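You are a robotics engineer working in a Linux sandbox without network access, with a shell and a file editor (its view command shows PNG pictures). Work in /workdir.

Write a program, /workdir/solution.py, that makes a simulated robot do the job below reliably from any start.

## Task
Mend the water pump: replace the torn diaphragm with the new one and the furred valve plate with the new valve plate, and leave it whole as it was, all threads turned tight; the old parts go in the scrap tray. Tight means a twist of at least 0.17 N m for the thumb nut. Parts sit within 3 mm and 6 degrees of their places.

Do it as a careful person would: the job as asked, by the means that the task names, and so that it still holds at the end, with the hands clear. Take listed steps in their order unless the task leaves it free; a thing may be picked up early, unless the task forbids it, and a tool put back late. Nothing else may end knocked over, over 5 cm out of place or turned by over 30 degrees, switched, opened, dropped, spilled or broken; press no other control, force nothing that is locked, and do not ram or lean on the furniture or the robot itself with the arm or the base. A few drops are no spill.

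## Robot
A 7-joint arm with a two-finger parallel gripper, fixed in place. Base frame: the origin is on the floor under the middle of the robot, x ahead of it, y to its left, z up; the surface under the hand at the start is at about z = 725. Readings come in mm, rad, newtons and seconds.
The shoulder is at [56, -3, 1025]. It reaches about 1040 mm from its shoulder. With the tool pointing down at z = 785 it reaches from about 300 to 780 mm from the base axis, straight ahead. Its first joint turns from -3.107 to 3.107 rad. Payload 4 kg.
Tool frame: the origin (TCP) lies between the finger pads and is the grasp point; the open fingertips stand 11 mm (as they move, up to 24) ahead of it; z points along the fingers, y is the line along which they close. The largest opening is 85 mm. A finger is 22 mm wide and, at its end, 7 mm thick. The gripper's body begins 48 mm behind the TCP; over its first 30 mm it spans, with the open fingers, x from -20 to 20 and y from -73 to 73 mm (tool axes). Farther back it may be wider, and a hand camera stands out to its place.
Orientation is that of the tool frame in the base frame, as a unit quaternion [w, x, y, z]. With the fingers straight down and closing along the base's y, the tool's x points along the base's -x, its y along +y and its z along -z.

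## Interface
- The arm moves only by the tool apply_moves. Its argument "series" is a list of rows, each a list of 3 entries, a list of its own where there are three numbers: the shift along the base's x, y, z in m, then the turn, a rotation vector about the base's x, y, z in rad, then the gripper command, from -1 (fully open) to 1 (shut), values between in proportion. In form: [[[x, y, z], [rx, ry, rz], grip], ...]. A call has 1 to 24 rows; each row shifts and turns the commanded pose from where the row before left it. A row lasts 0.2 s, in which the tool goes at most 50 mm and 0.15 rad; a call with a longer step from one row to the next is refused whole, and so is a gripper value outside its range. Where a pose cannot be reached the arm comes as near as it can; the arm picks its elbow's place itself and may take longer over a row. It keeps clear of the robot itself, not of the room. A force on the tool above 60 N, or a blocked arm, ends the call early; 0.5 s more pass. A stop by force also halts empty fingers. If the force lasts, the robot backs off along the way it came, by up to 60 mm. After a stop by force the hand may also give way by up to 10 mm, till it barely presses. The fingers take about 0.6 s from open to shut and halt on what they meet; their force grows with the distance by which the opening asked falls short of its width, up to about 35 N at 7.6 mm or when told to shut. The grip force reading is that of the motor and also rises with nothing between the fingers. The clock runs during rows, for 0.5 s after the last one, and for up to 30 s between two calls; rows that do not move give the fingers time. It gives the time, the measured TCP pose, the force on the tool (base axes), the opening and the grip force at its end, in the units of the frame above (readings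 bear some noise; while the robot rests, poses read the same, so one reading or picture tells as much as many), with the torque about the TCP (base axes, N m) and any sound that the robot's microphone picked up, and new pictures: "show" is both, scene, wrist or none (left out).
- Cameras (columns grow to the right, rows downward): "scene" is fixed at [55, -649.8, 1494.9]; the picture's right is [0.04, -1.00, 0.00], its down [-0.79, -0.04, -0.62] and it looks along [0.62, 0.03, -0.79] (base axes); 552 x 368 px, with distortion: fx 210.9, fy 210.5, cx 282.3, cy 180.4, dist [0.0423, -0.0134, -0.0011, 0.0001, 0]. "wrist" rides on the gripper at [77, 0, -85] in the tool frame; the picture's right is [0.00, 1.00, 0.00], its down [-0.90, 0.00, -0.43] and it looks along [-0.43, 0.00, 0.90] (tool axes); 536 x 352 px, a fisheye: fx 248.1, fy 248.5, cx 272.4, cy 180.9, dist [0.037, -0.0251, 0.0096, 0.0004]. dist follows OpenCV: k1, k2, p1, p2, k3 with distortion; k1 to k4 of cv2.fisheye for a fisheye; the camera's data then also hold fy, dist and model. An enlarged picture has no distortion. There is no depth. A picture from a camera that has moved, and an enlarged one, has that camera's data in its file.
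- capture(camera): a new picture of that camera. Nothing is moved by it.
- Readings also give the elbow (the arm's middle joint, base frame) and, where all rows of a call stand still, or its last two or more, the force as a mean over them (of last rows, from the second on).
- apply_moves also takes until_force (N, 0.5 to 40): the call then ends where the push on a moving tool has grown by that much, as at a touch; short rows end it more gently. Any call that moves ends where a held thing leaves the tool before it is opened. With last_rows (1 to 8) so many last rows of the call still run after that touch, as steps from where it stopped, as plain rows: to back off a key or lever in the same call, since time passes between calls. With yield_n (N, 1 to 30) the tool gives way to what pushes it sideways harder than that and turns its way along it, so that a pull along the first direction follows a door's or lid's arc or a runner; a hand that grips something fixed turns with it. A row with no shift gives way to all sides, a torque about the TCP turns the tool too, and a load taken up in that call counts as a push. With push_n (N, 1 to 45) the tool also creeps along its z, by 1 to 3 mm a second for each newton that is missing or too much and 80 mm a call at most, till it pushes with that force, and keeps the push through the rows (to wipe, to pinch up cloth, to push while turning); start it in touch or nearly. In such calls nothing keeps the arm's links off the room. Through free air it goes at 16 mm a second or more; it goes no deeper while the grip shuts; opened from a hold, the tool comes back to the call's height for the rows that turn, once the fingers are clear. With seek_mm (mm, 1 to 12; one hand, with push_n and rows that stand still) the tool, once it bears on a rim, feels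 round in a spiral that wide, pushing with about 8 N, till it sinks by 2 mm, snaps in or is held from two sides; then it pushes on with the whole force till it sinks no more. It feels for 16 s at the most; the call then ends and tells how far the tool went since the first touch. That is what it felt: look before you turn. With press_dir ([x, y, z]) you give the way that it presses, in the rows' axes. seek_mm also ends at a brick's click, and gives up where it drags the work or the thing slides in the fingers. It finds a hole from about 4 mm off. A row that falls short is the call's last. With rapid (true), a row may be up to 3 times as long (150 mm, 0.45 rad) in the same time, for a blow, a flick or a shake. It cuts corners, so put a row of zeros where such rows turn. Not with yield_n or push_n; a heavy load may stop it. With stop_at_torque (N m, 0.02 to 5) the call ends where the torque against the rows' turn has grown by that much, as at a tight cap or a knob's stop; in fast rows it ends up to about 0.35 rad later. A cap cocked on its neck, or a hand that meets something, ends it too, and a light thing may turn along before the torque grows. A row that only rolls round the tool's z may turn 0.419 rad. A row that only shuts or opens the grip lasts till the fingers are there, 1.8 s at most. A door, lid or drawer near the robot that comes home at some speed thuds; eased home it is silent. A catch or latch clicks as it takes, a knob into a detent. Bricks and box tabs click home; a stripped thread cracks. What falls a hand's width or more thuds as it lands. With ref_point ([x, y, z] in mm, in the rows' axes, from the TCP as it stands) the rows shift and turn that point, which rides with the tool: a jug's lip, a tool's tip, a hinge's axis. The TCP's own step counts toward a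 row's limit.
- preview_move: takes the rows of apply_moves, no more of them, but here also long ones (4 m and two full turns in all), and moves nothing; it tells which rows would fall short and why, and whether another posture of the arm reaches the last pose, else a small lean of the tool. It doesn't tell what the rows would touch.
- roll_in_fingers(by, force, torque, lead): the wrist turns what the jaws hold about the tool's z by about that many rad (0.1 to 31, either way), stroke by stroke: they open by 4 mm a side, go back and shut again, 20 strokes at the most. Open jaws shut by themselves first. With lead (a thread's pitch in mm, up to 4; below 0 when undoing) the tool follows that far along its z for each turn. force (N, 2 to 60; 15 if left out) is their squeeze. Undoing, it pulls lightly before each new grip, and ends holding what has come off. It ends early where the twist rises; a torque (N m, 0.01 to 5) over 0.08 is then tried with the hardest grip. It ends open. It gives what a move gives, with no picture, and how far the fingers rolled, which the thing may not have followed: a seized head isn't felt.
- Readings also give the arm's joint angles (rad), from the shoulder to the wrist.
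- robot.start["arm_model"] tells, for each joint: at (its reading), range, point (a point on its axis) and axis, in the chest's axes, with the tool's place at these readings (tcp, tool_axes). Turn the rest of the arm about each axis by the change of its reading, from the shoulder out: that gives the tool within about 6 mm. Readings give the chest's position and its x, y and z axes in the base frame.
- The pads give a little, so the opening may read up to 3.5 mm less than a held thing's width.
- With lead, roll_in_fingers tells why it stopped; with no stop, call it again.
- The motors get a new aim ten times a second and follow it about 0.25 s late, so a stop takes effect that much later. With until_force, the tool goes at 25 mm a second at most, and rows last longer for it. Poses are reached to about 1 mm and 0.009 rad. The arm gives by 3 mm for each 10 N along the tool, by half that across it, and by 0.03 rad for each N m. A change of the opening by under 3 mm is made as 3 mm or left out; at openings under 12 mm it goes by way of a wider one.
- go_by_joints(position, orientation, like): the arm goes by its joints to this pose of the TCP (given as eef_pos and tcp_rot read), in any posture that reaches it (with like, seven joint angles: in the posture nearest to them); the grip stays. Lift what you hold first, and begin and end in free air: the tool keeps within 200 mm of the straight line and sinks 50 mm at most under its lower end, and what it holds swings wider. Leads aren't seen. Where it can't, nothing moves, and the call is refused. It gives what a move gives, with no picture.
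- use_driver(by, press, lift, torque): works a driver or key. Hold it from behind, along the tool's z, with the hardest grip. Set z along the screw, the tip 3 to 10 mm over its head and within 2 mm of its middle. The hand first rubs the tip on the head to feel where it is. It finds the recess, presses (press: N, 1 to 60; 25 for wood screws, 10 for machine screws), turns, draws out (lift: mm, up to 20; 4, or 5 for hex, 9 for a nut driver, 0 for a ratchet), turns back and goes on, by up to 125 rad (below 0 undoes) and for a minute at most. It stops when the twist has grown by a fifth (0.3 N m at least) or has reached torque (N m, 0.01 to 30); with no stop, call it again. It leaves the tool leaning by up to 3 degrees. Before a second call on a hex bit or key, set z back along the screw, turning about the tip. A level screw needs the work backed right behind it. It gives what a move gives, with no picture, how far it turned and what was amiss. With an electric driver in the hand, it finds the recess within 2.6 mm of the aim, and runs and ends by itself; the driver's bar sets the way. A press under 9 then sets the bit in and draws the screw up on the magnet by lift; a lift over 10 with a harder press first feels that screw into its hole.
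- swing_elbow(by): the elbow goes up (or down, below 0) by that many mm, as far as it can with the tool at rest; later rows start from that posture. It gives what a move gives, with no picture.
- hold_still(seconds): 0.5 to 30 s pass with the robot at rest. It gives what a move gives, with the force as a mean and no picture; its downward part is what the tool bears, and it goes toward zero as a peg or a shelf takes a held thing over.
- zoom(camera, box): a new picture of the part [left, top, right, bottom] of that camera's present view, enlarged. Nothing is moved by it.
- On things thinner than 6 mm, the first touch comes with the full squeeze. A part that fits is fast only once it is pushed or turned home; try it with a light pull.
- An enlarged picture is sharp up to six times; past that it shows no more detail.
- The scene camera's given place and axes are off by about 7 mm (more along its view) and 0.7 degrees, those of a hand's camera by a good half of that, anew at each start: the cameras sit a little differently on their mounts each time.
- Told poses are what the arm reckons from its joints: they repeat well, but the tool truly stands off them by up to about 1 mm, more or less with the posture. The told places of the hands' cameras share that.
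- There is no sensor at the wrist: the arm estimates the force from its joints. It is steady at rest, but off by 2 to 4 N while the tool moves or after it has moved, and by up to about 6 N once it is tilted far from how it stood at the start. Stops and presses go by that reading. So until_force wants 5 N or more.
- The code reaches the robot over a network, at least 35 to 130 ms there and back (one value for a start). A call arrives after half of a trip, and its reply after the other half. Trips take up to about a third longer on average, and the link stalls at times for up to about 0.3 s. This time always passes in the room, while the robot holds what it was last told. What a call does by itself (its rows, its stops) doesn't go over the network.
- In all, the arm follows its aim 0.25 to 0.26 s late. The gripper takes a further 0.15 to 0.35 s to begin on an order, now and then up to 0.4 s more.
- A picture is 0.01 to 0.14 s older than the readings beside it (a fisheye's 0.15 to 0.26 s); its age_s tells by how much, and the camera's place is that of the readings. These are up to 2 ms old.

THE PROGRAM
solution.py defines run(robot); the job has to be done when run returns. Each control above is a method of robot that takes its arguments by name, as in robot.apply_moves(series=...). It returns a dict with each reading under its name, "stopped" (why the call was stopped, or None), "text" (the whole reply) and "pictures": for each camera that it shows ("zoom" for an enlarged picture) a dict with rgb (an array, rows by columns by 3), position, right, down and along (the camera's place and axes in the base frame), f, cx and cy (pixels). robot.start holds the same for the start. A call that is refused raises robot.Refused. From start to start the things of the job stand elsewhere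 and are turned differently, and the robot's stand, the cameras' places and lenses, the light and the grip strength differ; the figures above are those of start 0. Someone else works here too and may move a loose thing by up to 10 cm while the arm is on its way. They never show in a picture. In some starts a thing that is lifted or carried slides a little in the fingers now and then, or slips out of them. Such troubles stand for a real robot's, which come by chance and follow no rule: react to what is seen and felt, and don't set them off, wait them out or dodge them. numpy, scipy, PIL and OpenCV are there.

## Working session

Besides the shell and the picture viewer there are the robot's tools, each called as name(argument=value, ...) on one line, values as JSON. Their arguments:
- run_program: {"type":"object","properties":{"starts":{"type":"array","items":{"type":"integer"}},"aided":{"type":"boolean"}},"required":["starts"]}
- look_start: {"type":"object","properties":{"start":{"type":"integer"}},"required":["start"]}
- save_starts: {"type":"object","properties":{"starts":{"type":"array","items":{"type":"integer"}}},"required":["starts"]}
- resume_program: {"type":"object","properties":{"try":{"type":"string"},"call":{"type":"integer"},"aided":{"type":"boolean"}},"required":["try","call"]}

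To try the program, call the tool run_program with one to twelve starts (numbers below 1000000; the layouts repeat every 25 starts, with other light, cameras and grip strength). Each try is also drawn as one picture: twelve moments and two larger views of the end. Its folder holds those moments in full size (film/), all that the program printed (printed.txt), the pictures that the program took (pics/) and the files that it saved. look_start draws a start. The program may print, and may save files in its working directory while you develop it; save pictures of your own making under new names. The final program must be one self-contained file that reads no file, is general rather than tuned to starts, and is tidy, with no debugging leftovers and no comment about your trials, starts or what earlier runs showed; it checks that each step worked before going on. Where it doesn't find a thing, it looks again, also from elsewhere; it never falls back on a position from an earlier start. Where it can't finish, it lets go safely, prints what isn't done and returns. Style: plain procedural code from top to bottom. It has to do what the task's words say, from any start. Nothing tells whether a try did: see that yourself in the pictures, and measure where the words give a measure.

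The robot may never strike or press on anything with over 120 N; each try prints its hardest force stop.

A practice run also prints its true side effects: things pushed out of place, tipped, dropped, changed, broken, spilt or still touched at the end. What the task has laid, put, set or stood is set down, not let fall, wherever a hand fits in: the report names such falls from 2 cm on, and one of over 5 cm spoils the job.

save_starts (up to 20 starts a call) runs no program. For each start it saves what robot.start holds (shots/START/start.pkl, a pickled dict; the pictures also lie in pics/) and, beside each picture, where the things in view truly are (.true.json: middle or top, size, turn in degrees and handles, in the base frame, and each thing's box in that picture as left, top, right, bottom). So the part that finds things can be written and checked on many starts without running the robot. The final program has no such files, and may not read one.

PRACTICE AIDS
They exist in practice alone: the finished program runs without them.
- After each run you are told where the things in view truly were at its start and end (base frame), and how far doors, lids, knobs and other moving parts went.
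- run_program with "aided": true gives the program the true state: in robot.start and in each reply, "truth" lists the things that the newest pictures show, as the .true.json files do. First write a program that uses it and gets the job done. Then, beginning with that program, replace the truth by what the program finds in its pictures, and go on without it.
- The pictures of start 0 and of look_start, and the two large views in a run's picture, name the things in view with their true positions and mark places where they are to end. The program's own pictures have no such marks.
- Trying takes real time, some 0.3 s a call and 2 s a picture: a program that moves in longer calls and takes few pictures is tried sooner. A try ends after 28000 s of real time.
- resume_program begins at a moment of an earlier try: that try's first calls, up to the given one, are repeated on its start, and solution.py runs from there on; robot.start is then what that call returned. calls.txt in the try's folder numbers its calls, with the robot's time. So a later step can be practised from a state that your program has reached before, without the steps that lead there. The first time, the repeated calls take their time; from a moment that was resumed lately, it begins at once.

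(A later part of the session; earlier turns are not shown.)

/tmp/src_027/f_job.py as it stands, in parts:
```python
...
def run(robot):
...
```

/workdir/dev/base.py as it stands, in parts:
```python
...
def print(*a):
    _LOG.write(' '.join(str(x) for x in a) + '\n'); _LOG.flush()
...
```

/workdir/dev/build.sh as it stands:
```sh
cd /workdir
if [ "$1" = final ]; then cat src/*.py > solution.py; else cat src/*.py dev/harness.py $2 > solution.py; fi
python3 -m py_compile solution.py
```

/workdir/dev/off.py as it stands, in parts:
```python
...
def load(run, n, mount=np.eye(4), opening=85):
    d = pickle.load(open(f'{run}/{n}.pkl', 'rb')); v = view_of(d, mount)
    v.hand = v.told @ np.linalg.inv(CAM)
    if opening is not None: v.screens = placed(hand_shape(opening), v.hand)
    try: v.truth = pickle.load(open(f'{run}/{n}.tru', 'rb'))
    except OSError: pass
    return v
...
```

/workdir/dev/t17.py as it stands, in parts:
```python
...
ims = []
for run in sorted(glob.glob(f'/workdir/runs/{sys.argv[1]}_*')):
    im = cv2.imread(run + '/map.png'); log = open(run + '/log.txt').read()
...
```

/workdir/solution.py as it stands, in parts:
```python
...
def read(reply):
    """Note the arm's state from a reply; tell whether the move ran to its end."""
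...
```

run_program(starts=[229,235,250,251,252,253,254,255,256,257,258,259], aided=true)

```text
start 229: the program ran to its end; ended at 1399 s after 535 calls; force stops 0; side effects: none; picture: runs/027_start229/film.png
truly, at the start (base frame, mm): new diaphragm middle [158.0, -595.0, 730.0], turned -156.0 degrees; new valve plate middle [249.0, -692.0, 731.0], turned 113.0 degrees; pump head middle [258.0, -499.0, 832.0], turned -135.0 degrees; thumb nut middle [258.0, -456.0, 852.0], turned -135.0 degrees; thumb nut middle [301.0, -499.0, 852.0], turned -135.0 degrees; thumb nut middle [216.0, -499.0, 852.0], turned -135.0 degrees; thumb nut middle [258.0, -541.0, 852.0], turned -135.0 degrees; scrap top [46.0, -711.0, 729.0], turned -135.0 degrees; pump motor middle [258.0, -499.0, 788.0], turned -135.0 degrees
truly, at the end (base frame, mm): pump head middle [259.0, -498.0, 832.0], turned -135.0 degrees; thumb nut middle [258.0, -456.0, 852.0], turned -23.0 degrees; thumb nut middle [301.0, -498.0, 852.0], turned 22.0 degrees; thumb nut middle [216.0, -498.0, 852.0], turned -19.0 degrees; torn diaphragm middle [81.0, -747.0, 734.0], turned -150.0 degrees; furred valve plate middle [34.0, -700.0, 735.0], turned -165.0 degrees; scrap top [46.0, -711.0, 729.0], turned -135.0 degrees; scrap tray middle [46.0, -711.0, 739.0], turned -135.0 degrees; pump motor middle [258.0, -498.0, 788.0], turned -135.0 degrees; leaflet middle [409.0, -814.0, 858.0], turned -132.0 degrees
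The pump is mended.

start 235: the program ran to its end; ended at 1360 s after 563 calls; force stops 0; side effects: none; picture: runs/027_start235/film.png
truly, at the start (base frame, mm): new diaphragm middle [169.0, -412.0, 730.0], turned -65.0 degrees; new valve plate middle [435.0, -492.0, 731.0], turned 122.0 degrees; pump head middle [364.0, -392.0, 832.0], turned -135.0 degrees; thumb nut middle [364.0, -350.0, 852.0], turned -135.0 degrees; thumb nut middle [407.0, -392.0, 852.0], turned -135.0 degrees; thumb nut middle [322.0, -392.0, 852.0], turned -135.0 degrees; thumb nut middle [364.0, -435.0, 852.0], turned -135.0 degrees; scrap top [152.0, -605.0, 729.0], turned -135.0 degrees; pump motor middle [364.0, -392.0, 788.0], turned -135.0 degrees
truly, at the end (base frame, mm): pump head middle [361.0, -392.0, 832.0], turned -134.0 degrees; thumb nut middle [361.0, -350.0, 852.0], turned -69.0 degrees; thumb nut middle [404.0, -392.0, 852.0], turned -42.0 degrees; thumb nut middle [319.0, -394.0, 852.0], turned -50.0 degrees; thumb nut middle [363.0, -435.0, 852.0], turned 23.0 degrees; torn diaphragm middle [116.0, -569.0, 734.0], turned -135.0 degrees; furred valve plate middle [164.0, -617.0, 735.0], turned -150.0 degrees; scrap top [152.0, -605.0, 729.0], turned -135.0 degrees; scrap tray middle [152.0, -605.0, 739.0], turned -135.0 degrees; pump motor middle [362.0, -393.0, 788.0], turned -134.0 degrees
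The pump is mended.

start 250: the program ran to its end; ended at 1444 s after 522 calls; force stops 0; side effects: none; picture: runs/027_start250/film.png
truly, at the start (base frame, mm): new diaphragm middle [389.0, -599.0, 730.0], turned -156.0 degrees; new valve plate middle [450.0, -671.0, 731.0], turned -175.0 degrees; pump head middle [470.0, -499.0, 832.0], turned -135.0 degrees; thumb nut middle [470.0, -456.0, 852.0], turned -135.0 degrees; thumb nut middle [513.0, -499.0, 852.0], turned -135.0 degrees; thumb nut middle [428.0, -499.0, 852.0], turned -135.0 degrees; thumb nut middle [470.0, -541.0, 852.0], turned -135.0 degrees; scrap top [258.0, -711.0, 729.0], turned -135.0 degrees; pump motor middle [470.0, -499.0, 788.0], turned -135.0 degrees
truly, at the end (base frame, mm): pump head middle [471.0, -498.0, 832.0], turned -135.0 degrees; thumb nut middle [471.0, -456.0, 852.0], turned -22.0 degrees; thumb nut middle [513.0, -499.0, 852.0], turned -23.0 degrees; thumb nut middle [428.0, -499.0, 852.0], turned -59.0 degrees; thumb nut middle [471.0, -541.0, 852.0], turned -1.0 degrees; torn diaphragm middle [273.0, -722.0, 734.0], turned -164.0 degrees; furred valve plate middle [225.0, -677.0, 735.0], turned -135.0 degrees; scrap top [258.0, -711.0, 729.0], turned -135.0 degrees; scrap tray middle [258.0, -711.0, 739.0], turned -135.0 degrees; pump motor middle [471.0, -499.0, 788.0], turned -135.0 degrees
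The pump is mended.

start 251: the program ran to its end; ended at 1451 s after 551 calls; force stops 0; side effects: none; picture: runs/027_start251/film.png
truly, at the start (base frame, mm): new diaphragm middle [252.0, -616.0, 730.0], turned -115.0 degrees; new valve plate middle [193.0, -519.0, 731.0], turned -74.0 degrees; pump head middle [364.0, -534.0, 832.0], turned -135.0 degrees; thumb nut middle [364.0, -491.0, 852.0], turned -135.0 degrees; thumb nut middle [407.0, -534.0, 852.0], turned -135.0 degrees; thumb nut middle [322.0, -534.0, 852.0], turned -135.0 degrees; thumb nut middle [364.0, -576.0, 852.0], turned -135.0 degrees; scrap top [152.0, -746.0, 729.0], turned -135.0 degrees; pump motor middle [364.0, -534.0, 788.0], turned -135.0 degrees
truly, at the end (base frame, mm): pump head middle [364.0, -533.0, 832.0], turned -136.0 degrees; thumb nut middle [406.0, -533.0, 852.0], turned -36.0 degrees; thumb nut middle [364.0, -576.0, 852.0], turned -48.0 degrees; torn diaphragm middle [164.0, -759.0, 734.0], turned 180.0 degrees; furred valve plate middle [118.0, -711.0, 735.0], turned -165.0 degrees; scrap top [152.0, -746.0, 729.0], turned -135.0 degrees; scrap tray middle [152.0, -746.0, 739.0], turned -135.0 degrees; pump motor middle [364.0, -533.0, 788.0], turned -135.0 degrees; leaflet middle [512.0, -759.0, 858.0], turned -124.0 degrees
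The pump is mended.

start 252: the program ran to its end; ended at 1383 s after 526 calls; force stops 0; side effects: none; picture: runs/027_start252/film.png
truly, at the start (base frame, mm): new diaphragm middle [216.0, -585.0, 730.0], turned 72.0 degrees; new valve plate middle [177.0, -472.0, 731.0], turned -108.0 degrees; pump head middle [329.0, -499.0, 832.0], turned -135.0 degrees; thumb nut middle [329.0, -456.0, 852.0], turned -135.0 degrees; thumb nut middle [371.0, -499.0, 852.0], turned -135.0 degrees; thumb nut middle [286.0, -499.0, 852.0], turned -135.0 degrees; thumb nut middle [329.0, -541.0, 852.0], turned -135.0 degrees; scrap top [117.0, -711.0, 729.0], turned -135.0 degrees; red pipe middle [639.0, -112.0, 763.0], turned -135.0 degrees; red pipe middle [677.0, -151.0, 763.0], turned -135.0 degrees; pump motor middle [329.0, -499.0, 788.0], turned -135.0 degrees
truly, at the end (base frame, mm): pump head middle [330.0, -495.0, 832.0], turned -136.0 degrees; thumb nut middle [331.0, -454.0, 852.0], turned -8.0 degrees; torn diaphragm middle [155.0, -748.0, 734.0], turned -150.0 degrees; furred valve plate middle [107.0, -699.0, 735.0], turned -165.0 degrees; scrap top [117.0, -711.0, 729.0], turned -135.0 degrees; scrap tray middle [117.0, -711.0, 739.0], turned -135.0 degrees; leaflet middle [381.0, -761.0, 858.0], turned -137.0 degrees; pump motor middle [330.0, -496.0, 788.0], turned -136.0 degrees
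The pump is mended.

start 253: the program ran to its end; ended at 1430 s after 562 calls; force stops 0; side effects: none; picture: runs/027_start253/film.png
truly, at the start (base frame, mm): new diaphragm middle [188.0, -549.0, 730.0], turned 49.0 degrees; new valve plate middle [560.0, -361.0, 731.0], turned 155.0 degrees; pump head middle [435.0, -463.0, 832.0], turned -135.0 degrees; thumb nut middle [435.0, -421.0, 852.0], turned -135.0 degrees; thumb nut middle [477.0, -463.0, 852.0], turned -135.0 degrees; thumb nut middle [392.0, -463.0, 852.0], turned -135.0 degrees; thumb nut middle [435.0, -506.0, 852.0], turned -135.0 degrees; scrap top [330.0, -673.0, 729.0], turned 97.0 degrees
truly, at the end (base frame, mm): pump head middle [435.0, -462.0, 832.0], turned -136.0 degrees; thumb nut middle [435.0, -420.0, 852.0], turned -82.0 degrees; thumb nut middle [477.0, -463.0, 852.0], turned -35.0 degrees; thumb nut middle [392.0, -462.0, 852.0], turned 57.0 degrees; thumb nut middle [434.0, -505.0, 852.0], turned -54.0 degrees; torn diaphragm middle [380.0, -666.0, 734.0], turned -98.0 degrees; furred valve plate middle [314.0, -676.0, 735.0], turned -157.0 degrees; scrap top [330.0, -673.0, 729.0], turned 97.0 degrees; pump motor middle [435.0, -463.0, 788.0], turned -136.0 degrees; scrap tray middle [330.0, -673.0, 739.0], turned 97.0 degrees; leaflet middle [564.0, -756.0, 858.0], turned -135.0 degrees
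The pump is mended.

start 254: the program ran to its end; ended at 1337 s after 528 calls; force stops 0; side effects: none; picture: runs/027_start254/film.png
truly, at the start (base frame, mm): new diaphragm middle [158.0, -595.0, 730.0], turned -156.0 degrees; new valve plate middle [249.0, -692.0, 731.0], turned 113.0 degrees; pump head middle [258.0, -499.0, 832.0], turned -135.0 degrees; thumb nut middle [258.0, -456.0, 852.0], turned -135.0 degrees; thumb nut middle [301.0, -499.0, 852.0], turned -135.0 degrees; thumb nut middle [216.0, -499.0, 852.0], turned -135.0 degrees; thumb nut middle [258.0, -541.0, 852.0], turned -135.0 degrees; scrap top [46.0, -711.0, 729.0], turned -135.0 degrees; pump motor middle [258.0, -499.0, 788.0], turned -135.0 degrees
truly, at the end (base frame, mm): pump head middle [258.0, -496.0, 832.0], turned -137.0 degrees; thumb nut middle [216.0, -495.0, 852.0], turned -18.0 degrees; torn diaphragm middle [81.0, -746.0, 734.0], turned -150.0 degrees; furred valve plate middle [35.0, -699.0, 735.0], turned -165.0 degrees; scrap top [46.0, -711.0, 729.0], turned -135.0 degrees; scrap tray middle [46.0, -711.0, 739.0], turned -135.0 degrees; pump motor middle [258.0, -496.0, 788.0], turned -137.0 degrees; leaflet middle [409.0, -814.0, 858.0], turned -132.0 degrees
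The pump is mended.

start 255: the program ran to its end; ended at 1474 s after 531 calls; force stops 0; side effects: none; picture: runs/027_start255/film.png
truly, at the start (base frame, mm): new diaphragm middle [274.0, -629.0, 730.0], turned 30.0 degrees; new valve plate middle [429.0, -728.0, 731.0], turned -124.0 degrees; pump head middle [400.0, -569.0, 832.0], turned -135.0 degrees; thumb nut middle [400.0, -527.0, 852.0], turned -135.0 degrees; thumb nut middle [442.0, -569.0, 852.0], turned -135.0 degrees; thumb nut middle [357.0, -569.0, 852.0], turned -135.0 degrees; thumb nut middle [400.0, -612.0, 852.0], turned -135.0 degrees; scrap top [187.0, -781.0, 729.0], turned -135.0 degrees; pump motor middle [400.0, -569.0, 788.0], turned -135.0 degrees
truly, at the end (base frame, mm): pump head middle [400.0, -569.0, 832.0], turned -135.0 degrees; thumb nut middle [442.0, -569.0, 852.0], turned -28.0 degrees; thumb nut middle [399.0, -611.0, 852.0], turned -85.0 degrees; torn diaphragm middle [200.0, -793.0, 734.0], turned -165.0 degrees; furred valve plate middle [152.0, -746.0, 735.0], turned -165.0 degrees; scrap top [187.0, -781.0, 729.0], turned -135.0 degrees; scrap tray middle [187.0, -781.0, 739.0], turned -135.0 degrees; pump motor middle [399.0, -569.0, 788.0], turned -135.0 degrees
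The pump is mended.

start 256: the program ran to its end; ended at 1488 s after 598 calls; force stops 0; side effects: none; picture: runs/027_start256/film.png
truly, at the start (base frame, mm): new diaphragm middle [154.0, -634.0, 730.0], turned 168.0 degrees; new valve plate middle [183.0, -477.0, 731.0], turned 86.0 degrees; pump head middle [293.0, -534.0, 832.0], turned -135.0 degrees; thumb nut middle [293.0, -491.0, 852.0], turned -135.0 degrees; thumb nut middle [336.0, -534.0, 852.0], turned -135.0 degrees; thumb nut middle [251.0, -534.0, 852.0], turned -135.0 degrees; thumb nut middle [293.0, -576.0, 852.0], turned -135.0 degrees; scrap top [81.0, -746.0, 729.0], turned -135.0 degrees; pump motor middle [293.0, -534.0, 788.0], turned -135.0 degrees; scrap tray middle [81.0, -746.0, 739.0], turned -135.0 degrees
truly, at the end (base frame, mm): pump head middle [295.0, -534.0, 832.0], turned -136.0 degrees; thumb nut middle [295.0, -491.0, 852.0], turned 1.0 degrees; thumb nut middle [337.0, -534.0, 852.0], turned -47.0 degrees; thumb nut middle [252.0, -533.0, 852.0], turned -72.0 degrees; thumb nut middle [294.0, -576.0, 852.0], turned -164.0 degrees; torn diaphragm middle [93.0, -760.0, 734.0], turned 180.0 degrees; furred valve plate middle [46.0, -712.0, 735.0], turned -165.0 degrees; scrap top [81.0, -746.0, 729.0], turned -135.0 degrees; scrap tray middle [81.0, -746.0, 739.0], turned -135.0 degrees; pump motor middle [295.0, -533.0, 788.0], turned -136.0 degrees; leaflet middle [456.0, -764.0, 858.0], turned -123.0 degrees
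The pump is mended.

start 257: the program ran to its end; ended at 1436 s after 580 calls; force stops 0; side effects: none; picture: runs/027_start257/film.png
truly, at the start (base frame, mm): new diaphragm middle [286.0, -329.0, 730.0], turned 104.0 degrees; new valve plate middle [249.0, -522.0, 731.0], turned -60.0 degrees; pump head middle [400.0, -428.0, 832.0], turned -135.0 degrees; thumb nut middle [400.0, -385.0, 852.0], turned -135.0 degrees; thumb nut middle [442.0, -428.0, 852.0], turned -135.0 degrees; thumb nut middle [357.0, -428.0, 852.0], turned -135.0 degrees; thumb nut middle [400.0, -470.0, 852.0], turned -135.0 degrees; scrap top [187.0, -640.0, 729.0], turned -135.0 degrees; red pipe middle [709.0, -42.0, 763.0], turned -135.0 degrees; red pipe middle [747.0, -80.0, 763.0], turned -135.0 degrees
truly, at the end (base frame, mm): pump head middle [402.0, -428.0, 832.0], turned -136.0 degrees; thumb nut middle [402.0, -385.0, 852.0], turned 36.0 degrees; thumb nut middle [444.0, -428.0, 852.0], turned -47.0 degrees; thumb nut middle [359.0, -427.0, 852.0], turned -17.0 degrees; thumb nut middle [401.0, -470.0, 852.0], turned -29.0 degrees; torn diaphragm middle [152.0, -606.0, 734.0], turned -165.0 degrees; furred valve plate middle [200.0, -653.0, 735.0], turned -165.0 degrees; scrap top [187.0, -640.0, 729.0], turned -135.0 degrees; scrap tray middle [187.0, -640.0, 739.0], turned -135.0 degrees; pump motor middle [402.0, -427.0, 788.0], turned -136.0 degrees
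The pump is mended.

start 258: the program ran to its end; ended at 1382 s after 559 calls; force stops 0; side effects: none; picture: runs/027_start258/film.png
truly, at the start (base frame, mm): new diaphragm middle [349.0, -243.0, 730.0], turned 56.0 degrees; new valve plate middle [197.0, -677.0, 731.0], turned 168.0 degrees; pump head middle [329.0, -428.0, 832.0], turned -135.0 degrees; thumb nut middle [329.0, -385.0, 852.0], turned -135.0 degrees; thumb nut middle [371.0, -428.0, 852.0], turned -135.0 degrees; thumb nut middle [286.0, -428.0, 852.0], turned -135.0 degrees; thumb nut middle [329.0, -470.0, 852.0], turned -135.0 degrees; scrap top [110.0, -509.0, 729.0], turned 48.0 degrees; scrap tray middle [110.0, -509.0, 739.0], turned 48.0 degrees; pump motor middle [329.0, -428.0, 788.0], turned -135.0 degrees
truly, at the end (base frame, mm): pump head middle [330.0, -427.0, 832.0], turned -137.0 degrees; thumb nut middle [331.0, -384.0, 852.0], turned -77.0 degrees; thumb nut middle [372.0, -428.0, 852.0], turned 17.0 degrees; thumb nut middle [287.0, -425.0, 852.0], turned -24.0 degrees; thumb nut middle [328.0, -469.0, 852.0], turned 11.0 degrees; torn diaphragm middle [148.0, -543.0, 734.0], turned -132.0 degrees; furred valve plate middle [98.0, -498.0, 735.0], turned -162.0 degrees; scrap top [110.0, -509.0, 729.0], turned 48.0 degrees; scrap tray middle [110.0, -509.0, 739.0], turned 48.0 degrees; pump motor middle [330.0, -426.0, 788.0], turned -137.0 degrees
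The pump is mended.

start 259: the program ran to its end; ended at 1433 s after 585 calls; force stops 0; side effects: none; picture: runs/027_start259/film.png
truly, at the start (base frame, mm): new diaphragm middle [243.0, -601.0, 730.0], turned -38.0 degrees; new valve plate middle [102.0, -476.0, 731.0], turned 120.0 degrees; pump head middle [293.0, -463.0, 832.0], turned -135.0 degrees; thumb nut middle [293.0, -421.0, 852.0], turned -135.0 degrees; thumb nut middle [336.0, -463.0, 852.0], turned -135.0 degrees; thumb nut middle [251.0, -463.0, 852.0], turned -135.0 degrees; thumb nut middle [293.0, -506.0, 852.0], turned -135.0 degrees; scrap top [81.0, -675.0, 729.0], turned -135.0 degrees; pump motor middle [293.0, -463.0, 788.0], turned -135.0 degrees; scrap tray middle [81.0, -675.0, 739.0], turned -135.0 degrees
truly, at the end (base frame, mm): pump head middle [294.0, -461.0, 832.0], turned -138.0 degrees; thumb nut middle [296.0, -419.0, 852.0], turned -39.0 degrees; thumb nut middle [336.0, -464.0, 852.0], turned 7.0 degrees; thumb nut middle [251.0, -460.0, 852.0], turned -12.0 degrees; thumb nut middle [292.0, -504.0, 852.0], turned -62.0 degrees; torn diaphragm middle [117.0, -710.0, 734.0], turned -150.0 degrees; furred valve plate middle [70.0, -663.0, 735.0], turned -165.0 degrees; scrap top [81.0, -676.0, 729.0], turned -135.0 degrees; scrap tray middle [81.0, -676.0, 739.0], turned -135.0 degrees; pump motor middle [294.0, -462.0, 788.0], turned -138.0 degrees; leaflet middle [394.0, -771.0, 858.0], turned -140.0 degrees
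The pump is mended.
```

```bash
cd /workdir; for s in runs/027_start*; do echo == $s; grep -E '!|RAISED|= False' $s/log.txt | cut -c1-170; done; grep -h -E 'sits (new|pump head)' runs/027_start*/log.txt | grep -v 'True' | head
```

```text
== runs/027_start229
  1038 #414   - bears_twist = False 0.593 [(852.0, -46.0)]  18s
  1214 #471   - bears_twist = False 0.332 [(852.0, 23.0)]  40s
== runs/027_start235
  1032 #437   - refresh thumb nut = False at[ 325.4 -575.4  737.3] tilt0 err[-11.6 -63.4   1.3] dyaw0.0 truetilt75  q0.11@437 
  1043 #443  < pick thumb nut  = False at[ 335.5 -513.9  735.6] tilt75 err[-1.5 -1.9 -0.4] dyaw0.0 truetilt75   17s
== runs/027_start250
  1240 #453   - bears_twist = False 0.314 [(852.0, -21.0)]  34s
  1258 #459   - bears_twist = False 0.593 [(852.0, -22.0)]  22s
== runs/027_start251
   720 #295   - refresh new valve plate = False at[ 192.6 -517.3  730.8] tilt0 err[94.6 10.7 -0.2] dyaw-2.9 truetilt0  q0.08@295 q0.08@295 q0.08@295 
   729 #301  < pick new valve plate  = False at[  97.  -527.7  731.1] tilt0 err[-1.   0.3  0.1] dyaw-0.7 truetilt0   16s
  1079 #427   - bears_twist = False 0.314 [(852.0, -48.0)]  31s
  1414 #533   - bears_twist = False 0.367 [(852.0, -20.0)]  34s
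== runs/027_start252
   905 #373   - bears_twist = False 0.367 [(852.0, -7.0)]  26s
== runs/027_start253
   558 #190    !STOP stopped in row 2: the held thing left the tool; the commanded pose is now the measured one [1.3, -3.0, 0.1]
   558 #190   < bring RAISED Slipped('a part slipped out of the fingers') hand[ 391.3 -462.3  904. ] lean0 j7=1.70/2.29 w=0.0
   580 #199   < pick thumb nut  = False at[ 392.1 -462.7  858.9] tilt0 err[0.1 0.3 0.9] dyaw0.0 truetilt0   
   922 #389   - bears_twist = False 0.593 [(852.0, -80.0)]  15s
   950 #399   - bears_twist = False 0.314 [(852.0, -82.0)]  29s
== runs/027_start254
== runs/027_start255
  1437 #516   - bears_twist = False 0.314 [(852.0, -45.0)]  37s
== runs/027_start256
   315 #114    !STOP stopped in row 16: the held thing left the tool; the commanded pose is now the measured one [1.6, -0.3, -0.6]
   315 #114    !SOUND heard thud
   315 #114   < bring RAISED Slipped('a part slipped out of the fingers') hand[ 334.3 -344.5  916.6] lean0 j7=-0.37/0.01 w=0.0
   674 #265   !STOP stopped in row 14: the held thing left the tool; the commanded pose is now the measured one [0.2, -0.3, -0.9]
   674 #265   !SOUND heard thud
   674 #265  < bring RAISED Slipped('a part slipped out of the fingers') hand[ 543.2 -388.   825.3] lean0 j7=-0.45/-0.12 w=0.0
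  1454 #583   - bears_twist = False 0.314 [(852.0, -71.0)]  37s
== runs/027_start257
   313 #118    !STOP stopped in row 14: the held thing left the tool; the commanded pose is now the measured one [-0.3, 0.2, 0.3]
   313 #118    !SOUND heard thud
   313 #118   < bring RAISED Slipped('a part slipped out of the fingers') hand[ 479.  -263.2  915.7] lean0 j7=-0.27/0.20 w=0.0
   750 #325   - lower new valve plate   = False at[ 400.1 -428.   845.5] tilt0 err[0.1 1.  4.5] dyaw-0.5 truetilt0 hand[ 399.9 -428.2  860.1] lean0 j7=0.09/0.37 w=56.1 F[
   802 #365   - refresh thumb nut = False at[ 536.7 -312.6  737.5] tilt0 err[-65.3   0.4   1.5] dyaw0.0 truetilt76  q0.07@365 
   810 #371  < pick thumb nut  = False at[ 601.9 -313.1  735.9] tilt75 err[-0.1 -0.1 -0.1] dyaw0.0 truetilt76   13s
   827 #381    !STOP stopped in row 12: the held thing left the tool; the commanded pose is now the measured one [-1.2, 1.6, -1.6]
   827 #381   < bring RAISED Slipped('a part slipped out of the fingers') hand[ 551.6 -302.5  778.5] lean42 j7=0.22/0.21 w=0.0
   827 #381  < set_aside RAISED Slipped('a part slipped out of the fingers') hand[ 551.6 -302.5  778.5] lean42 j7=0.22/0.21 w=0.0
== runs/027_start258
   691 #285   - lower new diaphragm   = False at[ 330.3 -429.   845.1] tilt0 err[1.3 1.  0.1] dyaw-0.5 truetilt1 hand[ 330.6 -430.1  861.4] lean1 j7=-0.13/0.21 w=55.7 F[-
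   787 #359   - lower thumb nut   = False at[ 330.3 -385.9  878.7] tilt0 err[ 1.3  1.1 -0.3] dyaw0.0 truetilt0 hand[ 330.4 -386.6  902.4] lean1 j7=-0.33/-0.10 w=24.9 F[-1
   914 #397   - refresh thumb nut = False at[ 502.9 -460.1  737.8] tilt0 err[-56.1 -15.1   1.8] dyaw0.0 truetilt76  q0.05@397 
   923 #403  < pick thumb nut  = False at[ 559.5 -445.5  736.2] tilt75 err[ 0.5 -0.5  0.2] dyaw0.0 truetilt76   12s
== runs/027_start259
   710 #298   - refresh new valve plate = False at[ 101.6 -476.4  731.2] tilt0 err[82.6  4.6  0.2] dyaw-0.1 truetilt0  q0.07@298 q0.08@298 q0.08@298 
   720 #304  < pick new valve plate  = False at[  18.1 -482.3  731.3] tilt0 err[-0.9 -1.3  0.3] dyaw-0.5 truetilt0   18s
   924 #393   !STOP stopped in row 5: the held thing left the tool; the commanded pose is now the measured one [-0.5, 0.1, -0.2]
   924 #393  < bring RAISED Slipped('a part slipped out of the fingers') hand[ 469.5 -478.   900.2] lean0 j7=0.14/-0.17 w=0.0
```

```bash
cd /workdir && sh dev/build.sh final && awk 'length > 100' solution.py; (python3 -m pyflakes solution.py 2>&1 || true) | head; grep -n -i -E 'truth|open\(|pickle|debug|trial|todo\b|start [0-9]|earlier run' solution.py; python3 - <<'EOF'
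import ast, re
src = open('/workdir/solution.py').read()
for n in ast.parse(src).body:
    names = [n.name] if hasattr(n, 'name') else [x.id for t in getattr(n, 'targets', []) for x in ast.walk(t) if isinstance(x, ast.Name)]
    for k in names:
        if len(re.findall(r'\b' + k + r'\b', src)) < 2: print('unused', k)
EOF
wc -l solution.py; grep -n 'print(' solution.py; md5sum solution.py
```

```text
python3.13: No module named pyflakes
unused wrapped
1870 solution.py
1867:        print("The pump is mended.")
1869:        print(f"Stopped: {trouble}. Not done: {'; '.join(to_do)}.")
d8bf30bd4a669ed9f1d0b031e82dd5c0  solution.py
```

run_program(starts=[12,13,14,15,16,17,18,19,20,21,22,23])

```text
start 12: the program ran to its end; ended at 1351 s after 514 calls; force stops 0; side effects: none; picture: runs/028_start12/film.png
truly, at the start (base frame, mm): new diaphragm middle [320.0, -583.0, 730.0], turned 72.0 degrees; new valve plate middle [418.0, -507.0, 731.0], turned 71.0 degrees; pump head middle [364.0, -392.0, 832.0], turned -135.0 degrees; thumb nut middle [364.0, -350.0, 852.0], turned -135.0 degrees; thumb nut middle [407.0, -392.0, 852.0], turned -135.0 degrees; thumb nut middle [322.0, -392.0, 852.0], turned -135.0 degrees; thumb nut middle [364.0, -435.0, 852.0], turned -135.0 degrees; scrap top [204.0, -494.0, 729.0], turned 141.0 degrees; pump motor middle [364.0, -392.0, 788.0], turned -135.0 degrees
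truly, at the end (base frame, mm): pump head middle [364.0, -392.0, 832.0], turned -137.0 degrees; thumb nut middle [364.0, -349.0, 852.0], turned -81.0 degrees; thumb nut middle [406.0, -393.0, 852.0], turned -1.0 degrees; thumb nut middle [321.0, -390.0, 852.0], turned -65.0 degrees; thumb nut middle [362.0, -434.0, 852.0], turned -2.0 degrees; torn diaphragm middle [172.0, -533.0, 734.0], turned 141.0 degrees; furred valve plate middle [215.0, -481.0, 735.0], turned -144.0 degrees; scrap top [204.0, -494.0, 729.0], turned 141.0 degrees; scrap tray middle [204.0, -494.0, 739.0], turned 141.0 degrees; pump motor middle [363.0, -392.0, 788.0], turned -136.0 degrees
The pump is mended.

start 13: the program ran to its end; ended at 1402 s after 556 calls; force stops 0; side effects: none; picture: runs/028_start13/film.png
truly, at the start (base frame, mm): new diaphragm middle [196.0, -688.0, 730.0], turned 35.0 degrees; new valve plate middle [132.0, -612.0, 731.0], turned -174.0 degrees; pump head middle [258.0, -499.0, 832.0], turned -135.0 degrees; thumb nut middle [258.0, -456.0, 852.0], turned -135.0 degrees; thumb nut middle [301.0, -499.0, 852.0], turned -135.0 degrees; thumb nut middle [216.0, -499.0, 852.0], turned -135.0 degrees; thumb nut middle [258.0, -541.0, 852.0], turned -135.0 degrees; scrap top [46.0, -711.0, 729.0], turned -135.0 degrees; pump motor middle [258.0, -499.0, 788.0], turned -135.0 degrees
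truly, at the end (base frame, mm): pump head middle [258.0, -497.0, 832.0], turned -135.0 degrees; thumb nut middle [259.0, -455.0, 852.0], turned -117.0 degrees; thumb nut middle [301.0, -498.0, 852.0], turned 16.0 degrees; thumb nut middle [216.0, -497.0, 852.0], turned -4.0 degrees; thumb nut middle [258.0, -540.0, 852.0], turned -48.0 degrees; torn diaphragm middle [81.0, -746.0, 734.0], turned -165.0 degrees; furred valve plate middle [34.0, -700.0, 735.0], turned -165.0 degrees; scrap top [46.0, -711.0, 729.0], turned -135.0 degrees; scrap tray middle [46.0, -711.0, 739.0], turned -135.0 degrees; pump motor middle [258.0, -498.0, 788.0], turned -135.0 degrees; leaflet middle [394.0, -782.0, 858.0], turned -134.0 degrees
The pump is mended.

start 14: the program ran to its end; ended at 1395 s after 533 calls; force stops 0; side effects: none; picture: runs/028_start14/film.png
truly, at the start (base frame, mm): new diaphragm middle [96.0, -534.0, 730.0], turned 17.0 degrees; new valve plate middle [220.0, -597.0, 731.0], turned -11.0 degrees; pump head middle [293.0, -463.0, 832.0], turned -135.0 degrees; thumb nut middle [293.0, -421.0, 852.0], turned -135.0 degrees; thumb nut middle [336.0, -463.0, 852.0], turned -135.0 degrees; thumb nut middle [251.0, -463.0, 852.0], turned -135.0 degrees; thumb nut middle [293.0, -506.0, 852.0], turned -135.0 degrees; scrap top [81.0, -675.0, 729.0], turned -135.0 degrees; pump motor middle [293.0, -463.0, 788.0], turned -135.0 degrees
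truly, at the end (base frame, mm): pump head middle [293.0, -460.0, 832.0], turned -137.0 degrees; thumb nut middle [294.0, -418.0, 852.0], turned -52.0 degrees; thumb nut middle [335.0, -462.0, 852.0], turned -12.0 degrees; thumb nut middle [250.0, -459.0, 852.0], turned -23.0 degrees; thumb nut middle [292.0, -503.0, 852.0], turned 13.0 degrees; torn diaphragm middle [116.0, -710.0, 734.0], turned -135.0 degrees; furred valve plate middle [69.0, -664.0, 735.0], turned -165.0 degrees; scrap top [81.0, -676.0, 729.0], turned -135.0 degrees; scrap tray middle [81.0, -676.0, 739.0], turned -135.0 degrees; pump motor middle [293.0, -460.0, 788.0], turned -137.0 degrees; leaflet middle [398.0, -785.0, 858.0], turned -126.0 degrees
The pump is mended.

start 15: the program ran to its end; ended at 1319 s after 519 calls; force stops 0; side effects: none; picture: runs/028_start15/film.png
truly, at the start (base frame, mm): new diaphragm middle [200.0, -533.0, 730.0], turned -106.0 degrees; new valve plate middle [427.0, -494.0, 731.0], turned -21.0 degrees; pump head middle [329.0, -428.0, 832.0], turned -135.0 degrees; thumb nut middle [329.0, -385.0, 852.0], turned -135.0 degrees; thumb nut middle [371.0, -428.0, 852.0], turned -135.0 degrees; thumb nut middle [286.0, -428.0, 852.0], turned -135.0 degrees; thumb nut middle [329.0, -470.0, 852.0], turned -135.0 degrees; scrap top [117.0, -640.0, 729.0], turned -135.0 degrees; pump motor middle [329.0, -428.0, 788.0], turned -135.0 degrees; scrap tray middle [117.0, -640.0, 739.0], turned -135.0 degrees
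truly, at the end (base frame, mm): pump head middle [330.0, -425.0, 832.0], turned -137.0 degrees; thumb nut middle [372.0, -427.0, 852.0], turned 21.0 degrees; thumb nut middle [328.0, -468.0, 852.0], turned 16.0 degrees; torn diaphragm middle [153.0, -675.0, 734.0], turned -131.0 degrees; furred valve plate middle [105.0, -629.0, 735.0], turned -165.0 degrees; scrap top [117.0, -640.0, 729.0], turned -135.0 degrees; scrap tray middle [117.0, -640.0, 739.0], turned -135.0 degrees; pump motor middle [330.0, -426.0, 788.0], turned -137.0 degrees; leaflet middle [438.0, -808.0, 858.0], turned -135.0 degrees
The pump is mended.

start 16: the program ran to its end; ended at 1385 s after 548 calls; force stops 0; side effects: none; picture: runs/028_start16/film.png
truly, at the start (base frame, mm): new diaphragm middle [112.0, -468.0, 730.0], turned 31.0 degrees; new valve plate middle [254.0, -584.0, 731.0], turned 137.0 degrees; pump head middle [258.0, -428.0, 832.0], turned -135.0 degrees; thumb nut middle [258.0, -385.0, 852.0], turned -135.0 degrees; thumb nut middle [301.0, -428.0, 852.0], turned -135.0 degrees; thumb nut middle [216.0, -428.0, 852.0], turned -135.0 degrees; thumb nut middle [258.0, -470.0, 852.0], turned -135.0 degrees; scrap top [46.0, -640.0, 729.0], turned -135.0 degrees; pump motor middle [258.0, -428.0, 788.0], turned -135.0 degrees
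truly, at the end (base frame, mm): pump head middle [258.0, -427.0, 832.0], turned -138.0 degrees; thumb nut middle [260.0, -384.0, 852.0], turned 13.0 degrees; thumb nut middle [300.0, -428.0, 852.0], turned -50.0 degrees; thumb nut middle [216.0, -424.0, 852.0], turned -88.0 degrees; thumb nut middle [256.0, -468.0, 852.0], turned -3.0 degrees; torn diaphragm middle [11.0, -606.0, 734.0], turned -165.0 degrees; furred valve plate middle [58.0, -654.0, 735.0], turned -165.0 degrees; scrap top [46.0, -640.0, 729.0], turned -135.0 degrees; scrap tray middle [46.0, -640.0, 739.0], turned -135.0 degrees; pump motor middle [258.0, -426.0, 788.0], turned -138.0 degrees; leaflet middle [333.0, -740.0, 858.0], turned -132.0 degrees
The pump is mended.

start 17: the program ran to its end; ended at 1438 s after 537 calls; force stops 0; side effects: none; picture: runs/028_start17/film.png
truly, at the start (base frame, mm): new diaphragm middle [382.0, -343.0, 730.0], turned -148.0 degrees; new valve plate middle [386.0, -634.0, 731.0], turned 9.0 degrees; pump head middle [435.0, -463.0, 832.0], turned -135.0 degrees; thumb nut middle [435.0, -421.0, 852.0], turned -135.0 degrees; thumb nut middle [477.0, -463.0, 852.0], turned -135.0 degrees; thumb nut middle [392.0, -463.0, 852.0], turned -135.0 degrees; thumb nut middle [435.0, -506.0, 852.0], turned -135.0 degrees; scrap top [222.0, -584.0, 729.0], turned -31.0 degrees
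truly, at the end (base frame, mm): pump head middle [435.0, -462.0, 832.0], turned -138.0 degrees; thumb nut middle [438.0, -419.0, 852.0], turned 21.0 degrees; thumb nut middle [478.0, -464.0, 852.0], turned -38.0 degrees; thumb nut middle [393.0, -459.0, 852.0], turned -20.0 degrees; thumb nut middle [433.0, -504.0, 852.0], turned 143.0 degrees; torn diaphragm middle [248.0, -541.0, 734.0], turned 178.0 degrees; furred valve plate middle [214.0, -600.0, 735.0], turned -166.0 degrees; scrap top [222.0, -584.0, 729.0], turned -31.0 degrees; scrap tray middle [222.0, -584.0, 739.0], turned -31.0 degrees; pump motor middle [435.0, -461.0, 788.0], turned -138.0 degrees
The pump is mended.

start 18: the program ran to its end; ended at 1489 s after 589 calls; force stops 0; side effects: none; picture: runs/028_start18/film.png
truly, at the start (base frame, mm): new diaphragm middle [277.0, -641.0, 730.0], turned 13.0 degrees; new valve plate middle [134.0, -501.0, 731.0], turned 11.0 degrees; pump head middle [329.0, -499.0, 832.0], turned -135.0 degrees; thumb nut middle [329.0, -456.0, 852.0], turned -135.0 degrees; thumb nut middle [371.0, -499.0, 852.0], turned -135.0 degrees; thumb nut middle [286.0, -499.0, 852.0], turned -135.0 degrees; thumb nut middle [329.0, -541.0, 852.0], turned -135.0 degrees; scrap top [117.0, -711.0, 729.0], turned -135.0 degrees; pump motor middle [329.0, -499.0, 788.0], turned -135.0 degrees; scrap tray middle [117.0, -711.0, 739.0], turned -135.0 degrees
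truly, at the end (base frame, mm): pump head middle [329.0, -498.0, 832.0], turned -135.0 degrees; thumb nut middle [329.0, -455.0, 852.0], turned -1.0 degrees; thumb nut middle [371.0, -498.0, 852.0], turned 145.0 degrees; thumb nut middle [287.0, -498.0, 852.0], turned -5.0 degrees; thumb nut middle [329.0, -540.0, 852.0], turned -31.0 degrees; torn diaphragm middle [128.0, -724.0, 734.0], turned -180.0 degrees; furred valve plate middle [81.0, -677.0, 735.0], turned -150.0 degrees; scrap top [117.0, -711.0, 729.0], turned -135.0 degrees; scrap tray middle [117.0, -711.0, 739.0], turned -135.0 degrees; pump motor middle [329.0, -498.0, 788.0], turned -135.0 degrees
The pump is mended.

start 19: the program ran to its end; ended at 1335 s after 544 calls; force stops 0; side effects: none; picture: runs/028_start19/film.png
truly, at the start (base frame, mm): new diaphragm middle [284.0, -244.0, 730.0], turned -33.0 degrees; new valve plate middle [315.0, -648.0, 731.0], turned -16.0 degrees; pump head middle [400.0, -357.0, 832.0], turned -135.0 degrees; thumb nut middle [400.0, -315.0, 852.0], turned -135.0 degrees; thumb nut middle [442.0, -357.0, 852.0], turned -135.0 degrees; thumb nut middle [357.0, -357.0, 852.0], turned -135.0 degrees; thumb nut middle [400.0, -400.0, 852.0], turned -135.0 degrees; scrap top [201.0, -444.0, 729.0], turned -80.0 degrees; scrap tray middle [201.0, -444.0, 739.0], turned -80.0 degrees; pump motor middle [400.0, -357.0, 788.0], turned -135.0 degrees
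truly, at the end (base frame, mm): pump head middle [398.0, -354.0, 832.0], turned -136.0 degrees; thumb nut middle [399.0, -312.0, 852.0], turned -78.0 degrees; thumb nut middle [440.0, -355.0, 852.0], turned -5.0 degrees; thumb nut middle [356.0, -353.0, 852.0], turned -54.0 degrees; thumb nut middle [397.0, -396.0, 852.0], turned -6.0 degrees; torn diaphragm middle [152.0, -452.0, 734.0], turned -110.0 degrees; furred valve plate middle [218.0, -442.0, 735.0], turned -155.0 degrees; scrap top [201.0, -444.0, 729.0], turned -80.0 degrees; scrap tray middle [201.0, -444.0, 739.0], turned -80.0 degrees; pump motor middle [398.0, -354.0, 788.0], turned -137.0 degrees
The pump is mended.

start 20: the program ran to its end; ended at 1402 s after 509 calls; force stops 0; side effects: none; picture: runs/028_start20/film.png
truly, at the start (base frame, mm): new diaphragm middle [213.0, -703.0, 730.0], turned 163.0 degrees; new valve plate middle [78.0, -586.0, 731.0], turned -41.0 degrees; pump head middle [329.0, -569.0, 832.0], turned -135.0 degrees; thumb nut middle [329.0, -527.0, 852.0], turned -135.0 degrees; thumb nut middle [371.0, -569.0, 852.0], turned -135.0 degrees; thumb nut middle [286.0, -569.0, 852.0], turned -135.0 degrees; thumb nut middle [329.0, -612.0, 852.0], turned -135.0 degrees; scrap top [117.0, -781.0, 729.0], turned -135.0 degrees; pump motor middle [329.0, -569.0, 788.0], turned -135.0 degrees
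truly, at the end (base frame, mm): pump head middle [329.0, -569.0, 832.0], turned -135.0 degrees; thumb nut middle [329.0, -526.0, 852.0], turned -43.0 degrees; thumb nut middle [372.0, -569.0, 852.0], turned 2.0 degrees; thumb nut middle [287.0, -569.0, 852.0], turned -51.0 degrees; thumb nut middle [329.0, -611.0, 852.0], turned -36.0 degrees; torn diaphragm middle [131.0, -793.0, 734.0], turned 180.0 degrees; furred valve plate middle [82.0, -746.0, 735.0], turned -150.0 degrees; scrap top [117.0, -781.0, 729.0], turned -135.0 degrees; scrap tray middle [117.0, -781.0, 739.0], turned -135.0 degrees; pump motor middle [329.0, -569.0, 788.0], turned -135.0 degrees; leaflet middle [472.0, -776.0, 858.0], turned -142.0 degrees
The pump is mended.

start 21: the program ran to its end; ended at 1332 s after 501 calls; force stops 0; side effects: none; picture: runs/028_start21/film.png
truly, at the start (base frame, mm): new diaphragm middle [302.0, -604.0, 730.0], turned -26.0 degrees; new valve plate middle [460.0, -569.0, 731.0], turned -64.0 degrees; pump head middle [364.0, -463.0, 832.0], turned -135.0 degrees; thumb nut middle [364.0, -421.0, 852.0], turned -135.0 degrees; thumb nut middle [407.0, -463.0, 852.0], turned -135.0 degrees; thumb nut middle [322.0, -463.0, 852.0], turned -135.0 degrees; thumb nut middle [364.0, -506.0, 852.0], turned -135.0 degrees; scrap top [122.0, -569.0, 729.0], turned 135.0 degrees; red pipe middle [674.0, -77.0, 763.0], turned -135.0 degrees; red pipe middle [712.0, -115.0, 763.0], turned -135.0 degrees; pump motor middle [364.0, -463.0, 788.0], turned -135.0 degrees
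truly, at the end (base frame, mm): pump head middle [365.0, -462.0, 832.0], turned -136.0 degrees; thumb nut middle [364.0, -420.0, 852.0], turned -8.0 degrees; thumb nut middle [406.0, -463.0, 852.0], turned -56.0 degrees; thumb nut middle [322.0, -462.0, 852.0], turned -18.0 degrees; thumb nut middle [364.0, -505.0, 852.0], turned -33.0 degrees; torn diaphragm middle [157.0, -534.0, 734.0], turned 170.0 degrees; furred valve plate middle [110.0, -582.0, 735.0], turned -165.0 degrees; scrap top [122.0, -569.0, 729.0], turned 135.0 degrees; scrap tray middle [122.0, -569.0, 739.0], turned 135.0 degrees; pump motor middle [364.0, -462.0, 788.0], turned -135.0 degrees
The pump is mended.

start 22: the program ran to its end; ended at 1462 s after 553 calls; force stops 0; side effects: none; picture: runs/028_start22/film.png
truly, at the start (base frame, mm): new diaphragm middle [342.0, -667.0, 730.0], turned 172.0 degrees; new valve plate middle [145.0, -568.0, 731.0], turned 137.0 degrees; pump head middle [293.0, -534.0, 832.0], turned -135.0 degrees; thumb nut middle [293.0, -491.0, 852.0], turned -135.0 degrees; thumb nut middle [336.0, -534.0, 852.0], turned -135.0 degrees; thumb nut middle [251.0, -534.0, 852.0], turned -135.0 degrees; thumb nut middle [293.0, -576.0, 852.0], turned -135.0 degrees; scrap top [214.0, -763.0, 729.0], turned 131.0 degrees; pump motor middle [293.0, -534.0, 788.0], turned -135.0 degrees
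truly, at the end (base frame, mm): pump head middle [295.0, -534.0, 832.0], turned -137.0 degrees; thumb nut middle [297.0, -491.0, 852.0], turned -41.0 degrees; thumb nut middle [338.0, -535.0, 852.0], turned -47.0 degrees; thumb nut middle [253.0, -532.0, 852.0], turned -51.0 degrees; thumb nut middle [294.0, -576.0, 852.0], turned -22.0 degrees; torn diaphragm middle [176.0, -796.0, 734.0], turned 146.0 degrees; furred valve plate middle [227.0, -753.0, 735.0], turned -169.0 degrees; scrap top [214.0, -763.0, 729.0], turned 131.0 degrees; scrap tray middle [214.0, -763.0, 739.0], turned 131.0 degrees; pump motor middle [295.0, -534.0, 788.0], turned -137.0 degrees; leaflet middle [467.0, -782.0, 858.0], turned -134.0 degrees
The pump is mended.

start 23: the program ran to its end; ended at 1518 s after 580 calls; force stops 0; side effects: none; picture: runs/028_start23/film.png
truly, at the start (base frame, mm): new diaphragm middle [162.0, -488.0, 730.0], turned 99.0 degrees; new valve plate middle [275.0, -366.0, 731.0], turned -172.0 degrees; pump head middle [329.0, -499.0, 832.0], turned -135.0 degrees; thumb nut middle [329.0, -456.0, 852.0], turned -135.0 degrees; thumb nut middle [371.0, -499.0, 852.0], turned -135.0 degrees; thumb nut middle [286.0, -499.0, 852.0], turned -135.0 degrees; thumb nut middle [329.0, -541.0, 852.0], turned -135.0 degrees; scrap top [245.0, -719.0, 729.0], turned 115.0 degrees; red pipe middle [639.0, -112.0, 763.0], turned -135.0 degrees; red pipe middle [677.0, -151.0, 763.0], turned -135.0 degrees; brass inlet cap middle [615.0, -14.0, 732.0], turned -135.0 degrees; blue pipe middle [685.0, -66.0, 763.0], turned -135.0 degrees; blue pipe middle [723.0, -104.0, 763.0], turned -135.0 degrees; pressure gauge middle [721.0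, -194.0, 753.0], turned -135.0 degrees; parts board middle [700.0, -127.0, 735.0], turned -135.0 degrees
truly, at the end (base frame, mm): pump head middle [331.0, -498.0, 832.0], turned -139.0 degrees; thumb nut middle [288.0, -494.0, 852.0], turned 103.0 degrees; torn diaphragm middle [200.0, -743.0, 734.0], turned 132.0 degrees; furred valve plate middle [262.0, -713.0, 735.0], turned -169.0 degrees; scrap top [245.0, -719.0, 729.0], turned 115.0 degrees; scrap tray middle [245.0, -719.0, 739.0], turned 115.0 degrees; pump motor middle [330.0, -497.0, 788.0], turned -139.0 degrees; leaflet middle [498.0, -785.0, 858.0], turned -136.0 degrees
The pump is mended.
```

```bash
cd /workdir; ls runs/028_start23 runs/028_start23/film; ls runs/028_start23/pics | wc -l; ls runs/028_start23/pics | tail -12; cat runs/028_start23/pics/$(ls runs/028_start23/pics | grep json | tail -1) | head -c 600; echo; tail -22 runs/028_start23/calls.txt
```

```text
runs/028_start23:
calls.txt
film
film.png
pics
printed.txt
solution.py

runs/028_start23/film:
00_0s.png
01_34s.png
02_87s.png
03_147s.png
04_222s.png
05_361s.png
06_505s.png
07_784s.png
08_922s.png
09_1083s.png
10_1343s.png
11_1518s.png
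204
591_zoom.json
591_zoom.png
632_zoom.json
632_zoom.png
634_zoom.json
634_zoom.png
635_zoom.json
635_zoom.png
637_zoom.json
637_zoom.png
638_zoom.json
638_zoom.png
{"position": [189.6, -682.7, 973.4], "right": [-0.9817, -0.1907, 0.0031], "down": [-0.1906, 0.9801, -0.0555], "along": [0.0075, -0.0551, -0.9985], "f": 1468.2, "cx": 279.8, "cy": 606.3, "age_s": 0.204}
559 1448.6 s apply_moves
560 1454.4 s apply_moves
561 1459.7 s apply_moves
562 1465.0 s apply_moves
563 1468.7 s apply_moves
564 1481.6 s roll_in_fingers
565 1482.8 s apply_moves
566 1483.7 s apply_moves
567 1484.5 s apply_moves
568 1488.5 s apply_moves
569 1493.5 s apply_moves
570 1504.9 s roll_in_fingers
571 1506.1 s apply_moves
572 1507.3 s apply_moves
573 1507.4 s zoom
574 1512.2 s apply_moves
575 1512.4 s zoom
576 1512.8 s zoom
577 1515.0 s apply_moves
578 1515.1 s zoom
579 1515.6 s zoom
580 1518.4 s apply_moves
```

```bash
cd /workdir && cat > dev/verify.py <<'EOF'
"""Per try: the last picture of the pump with the orange disc on top, with the blue one, and closed."""
import sys, glob, json, cv2, numpy as np
def tiles(run):
    fs = sorted(glob.glob(run + '/pics/*_zoom.png'), key=lambda f: int(f.split('/')[-1].split('_')[0]))
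    ims = [cv2.imread(f) for f in fs]; js = [json.load(open(f[:-3] + 'json')) for f in fs]
    def frac(im, kind):
        h, w = im.shape[:2]; c = im[h // 3: 2 * h // 3, w // 3: 2 * w // 3].astype(float) + 8
        r, y = np.log(c[..., 2] / c[..., 1]), np.log(c[..., 1] / c[..., 0])
        return {'o': (r > 0.35) & (y > 0.55), 'b': (r < -0.25) & (y < -0.2), 'r': (r > 0.6) & (y < 0.4)}[kind].mean()
    hi = [j['position'][2] > 940 for j in js]
    b = max(i for i, im in enumerate(ims) if hi[i] and frac(im, 'b') > 0.12 and js[i]['position'][2] < 1010)
    o = max(i for i, im in enumerate(ims[:b]) if hi[i] and frac(im, 'o') > 0.3 and frac(im, 'b') < 0.03)
    r = max(i for i, im in enumerate(ims) if frac(im, 'r') > 0.2)
    out = [cv2.resize(ims[i], (210, 210), interpolation=cv2.INTER_AREA) for i in (o, b, r)]
    cv2.putText(out[0], run.split('start')[1], (4, 20), 0, 0.7, (0, 255, 0), 2)
    return np.hstack(out)
runs = sorted(glob.glob(f'/workdir/runs/{sys.argv[1]}_*'), key=lambda r: int(r.split('start')[1]))
t = [tiles(r) for r in runs]; t += [0 * t[0]] * (len(t) % 2)
cv2.imwrite(f'/workdir/pics/verify_{sys.argv[1]}.png', np.vstack([np.hstack(t[k:k + 2]) for k in range(0, len(t), 2)]))
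EOF
python3 dev/verify.py 028
```

```text
(no output)
```

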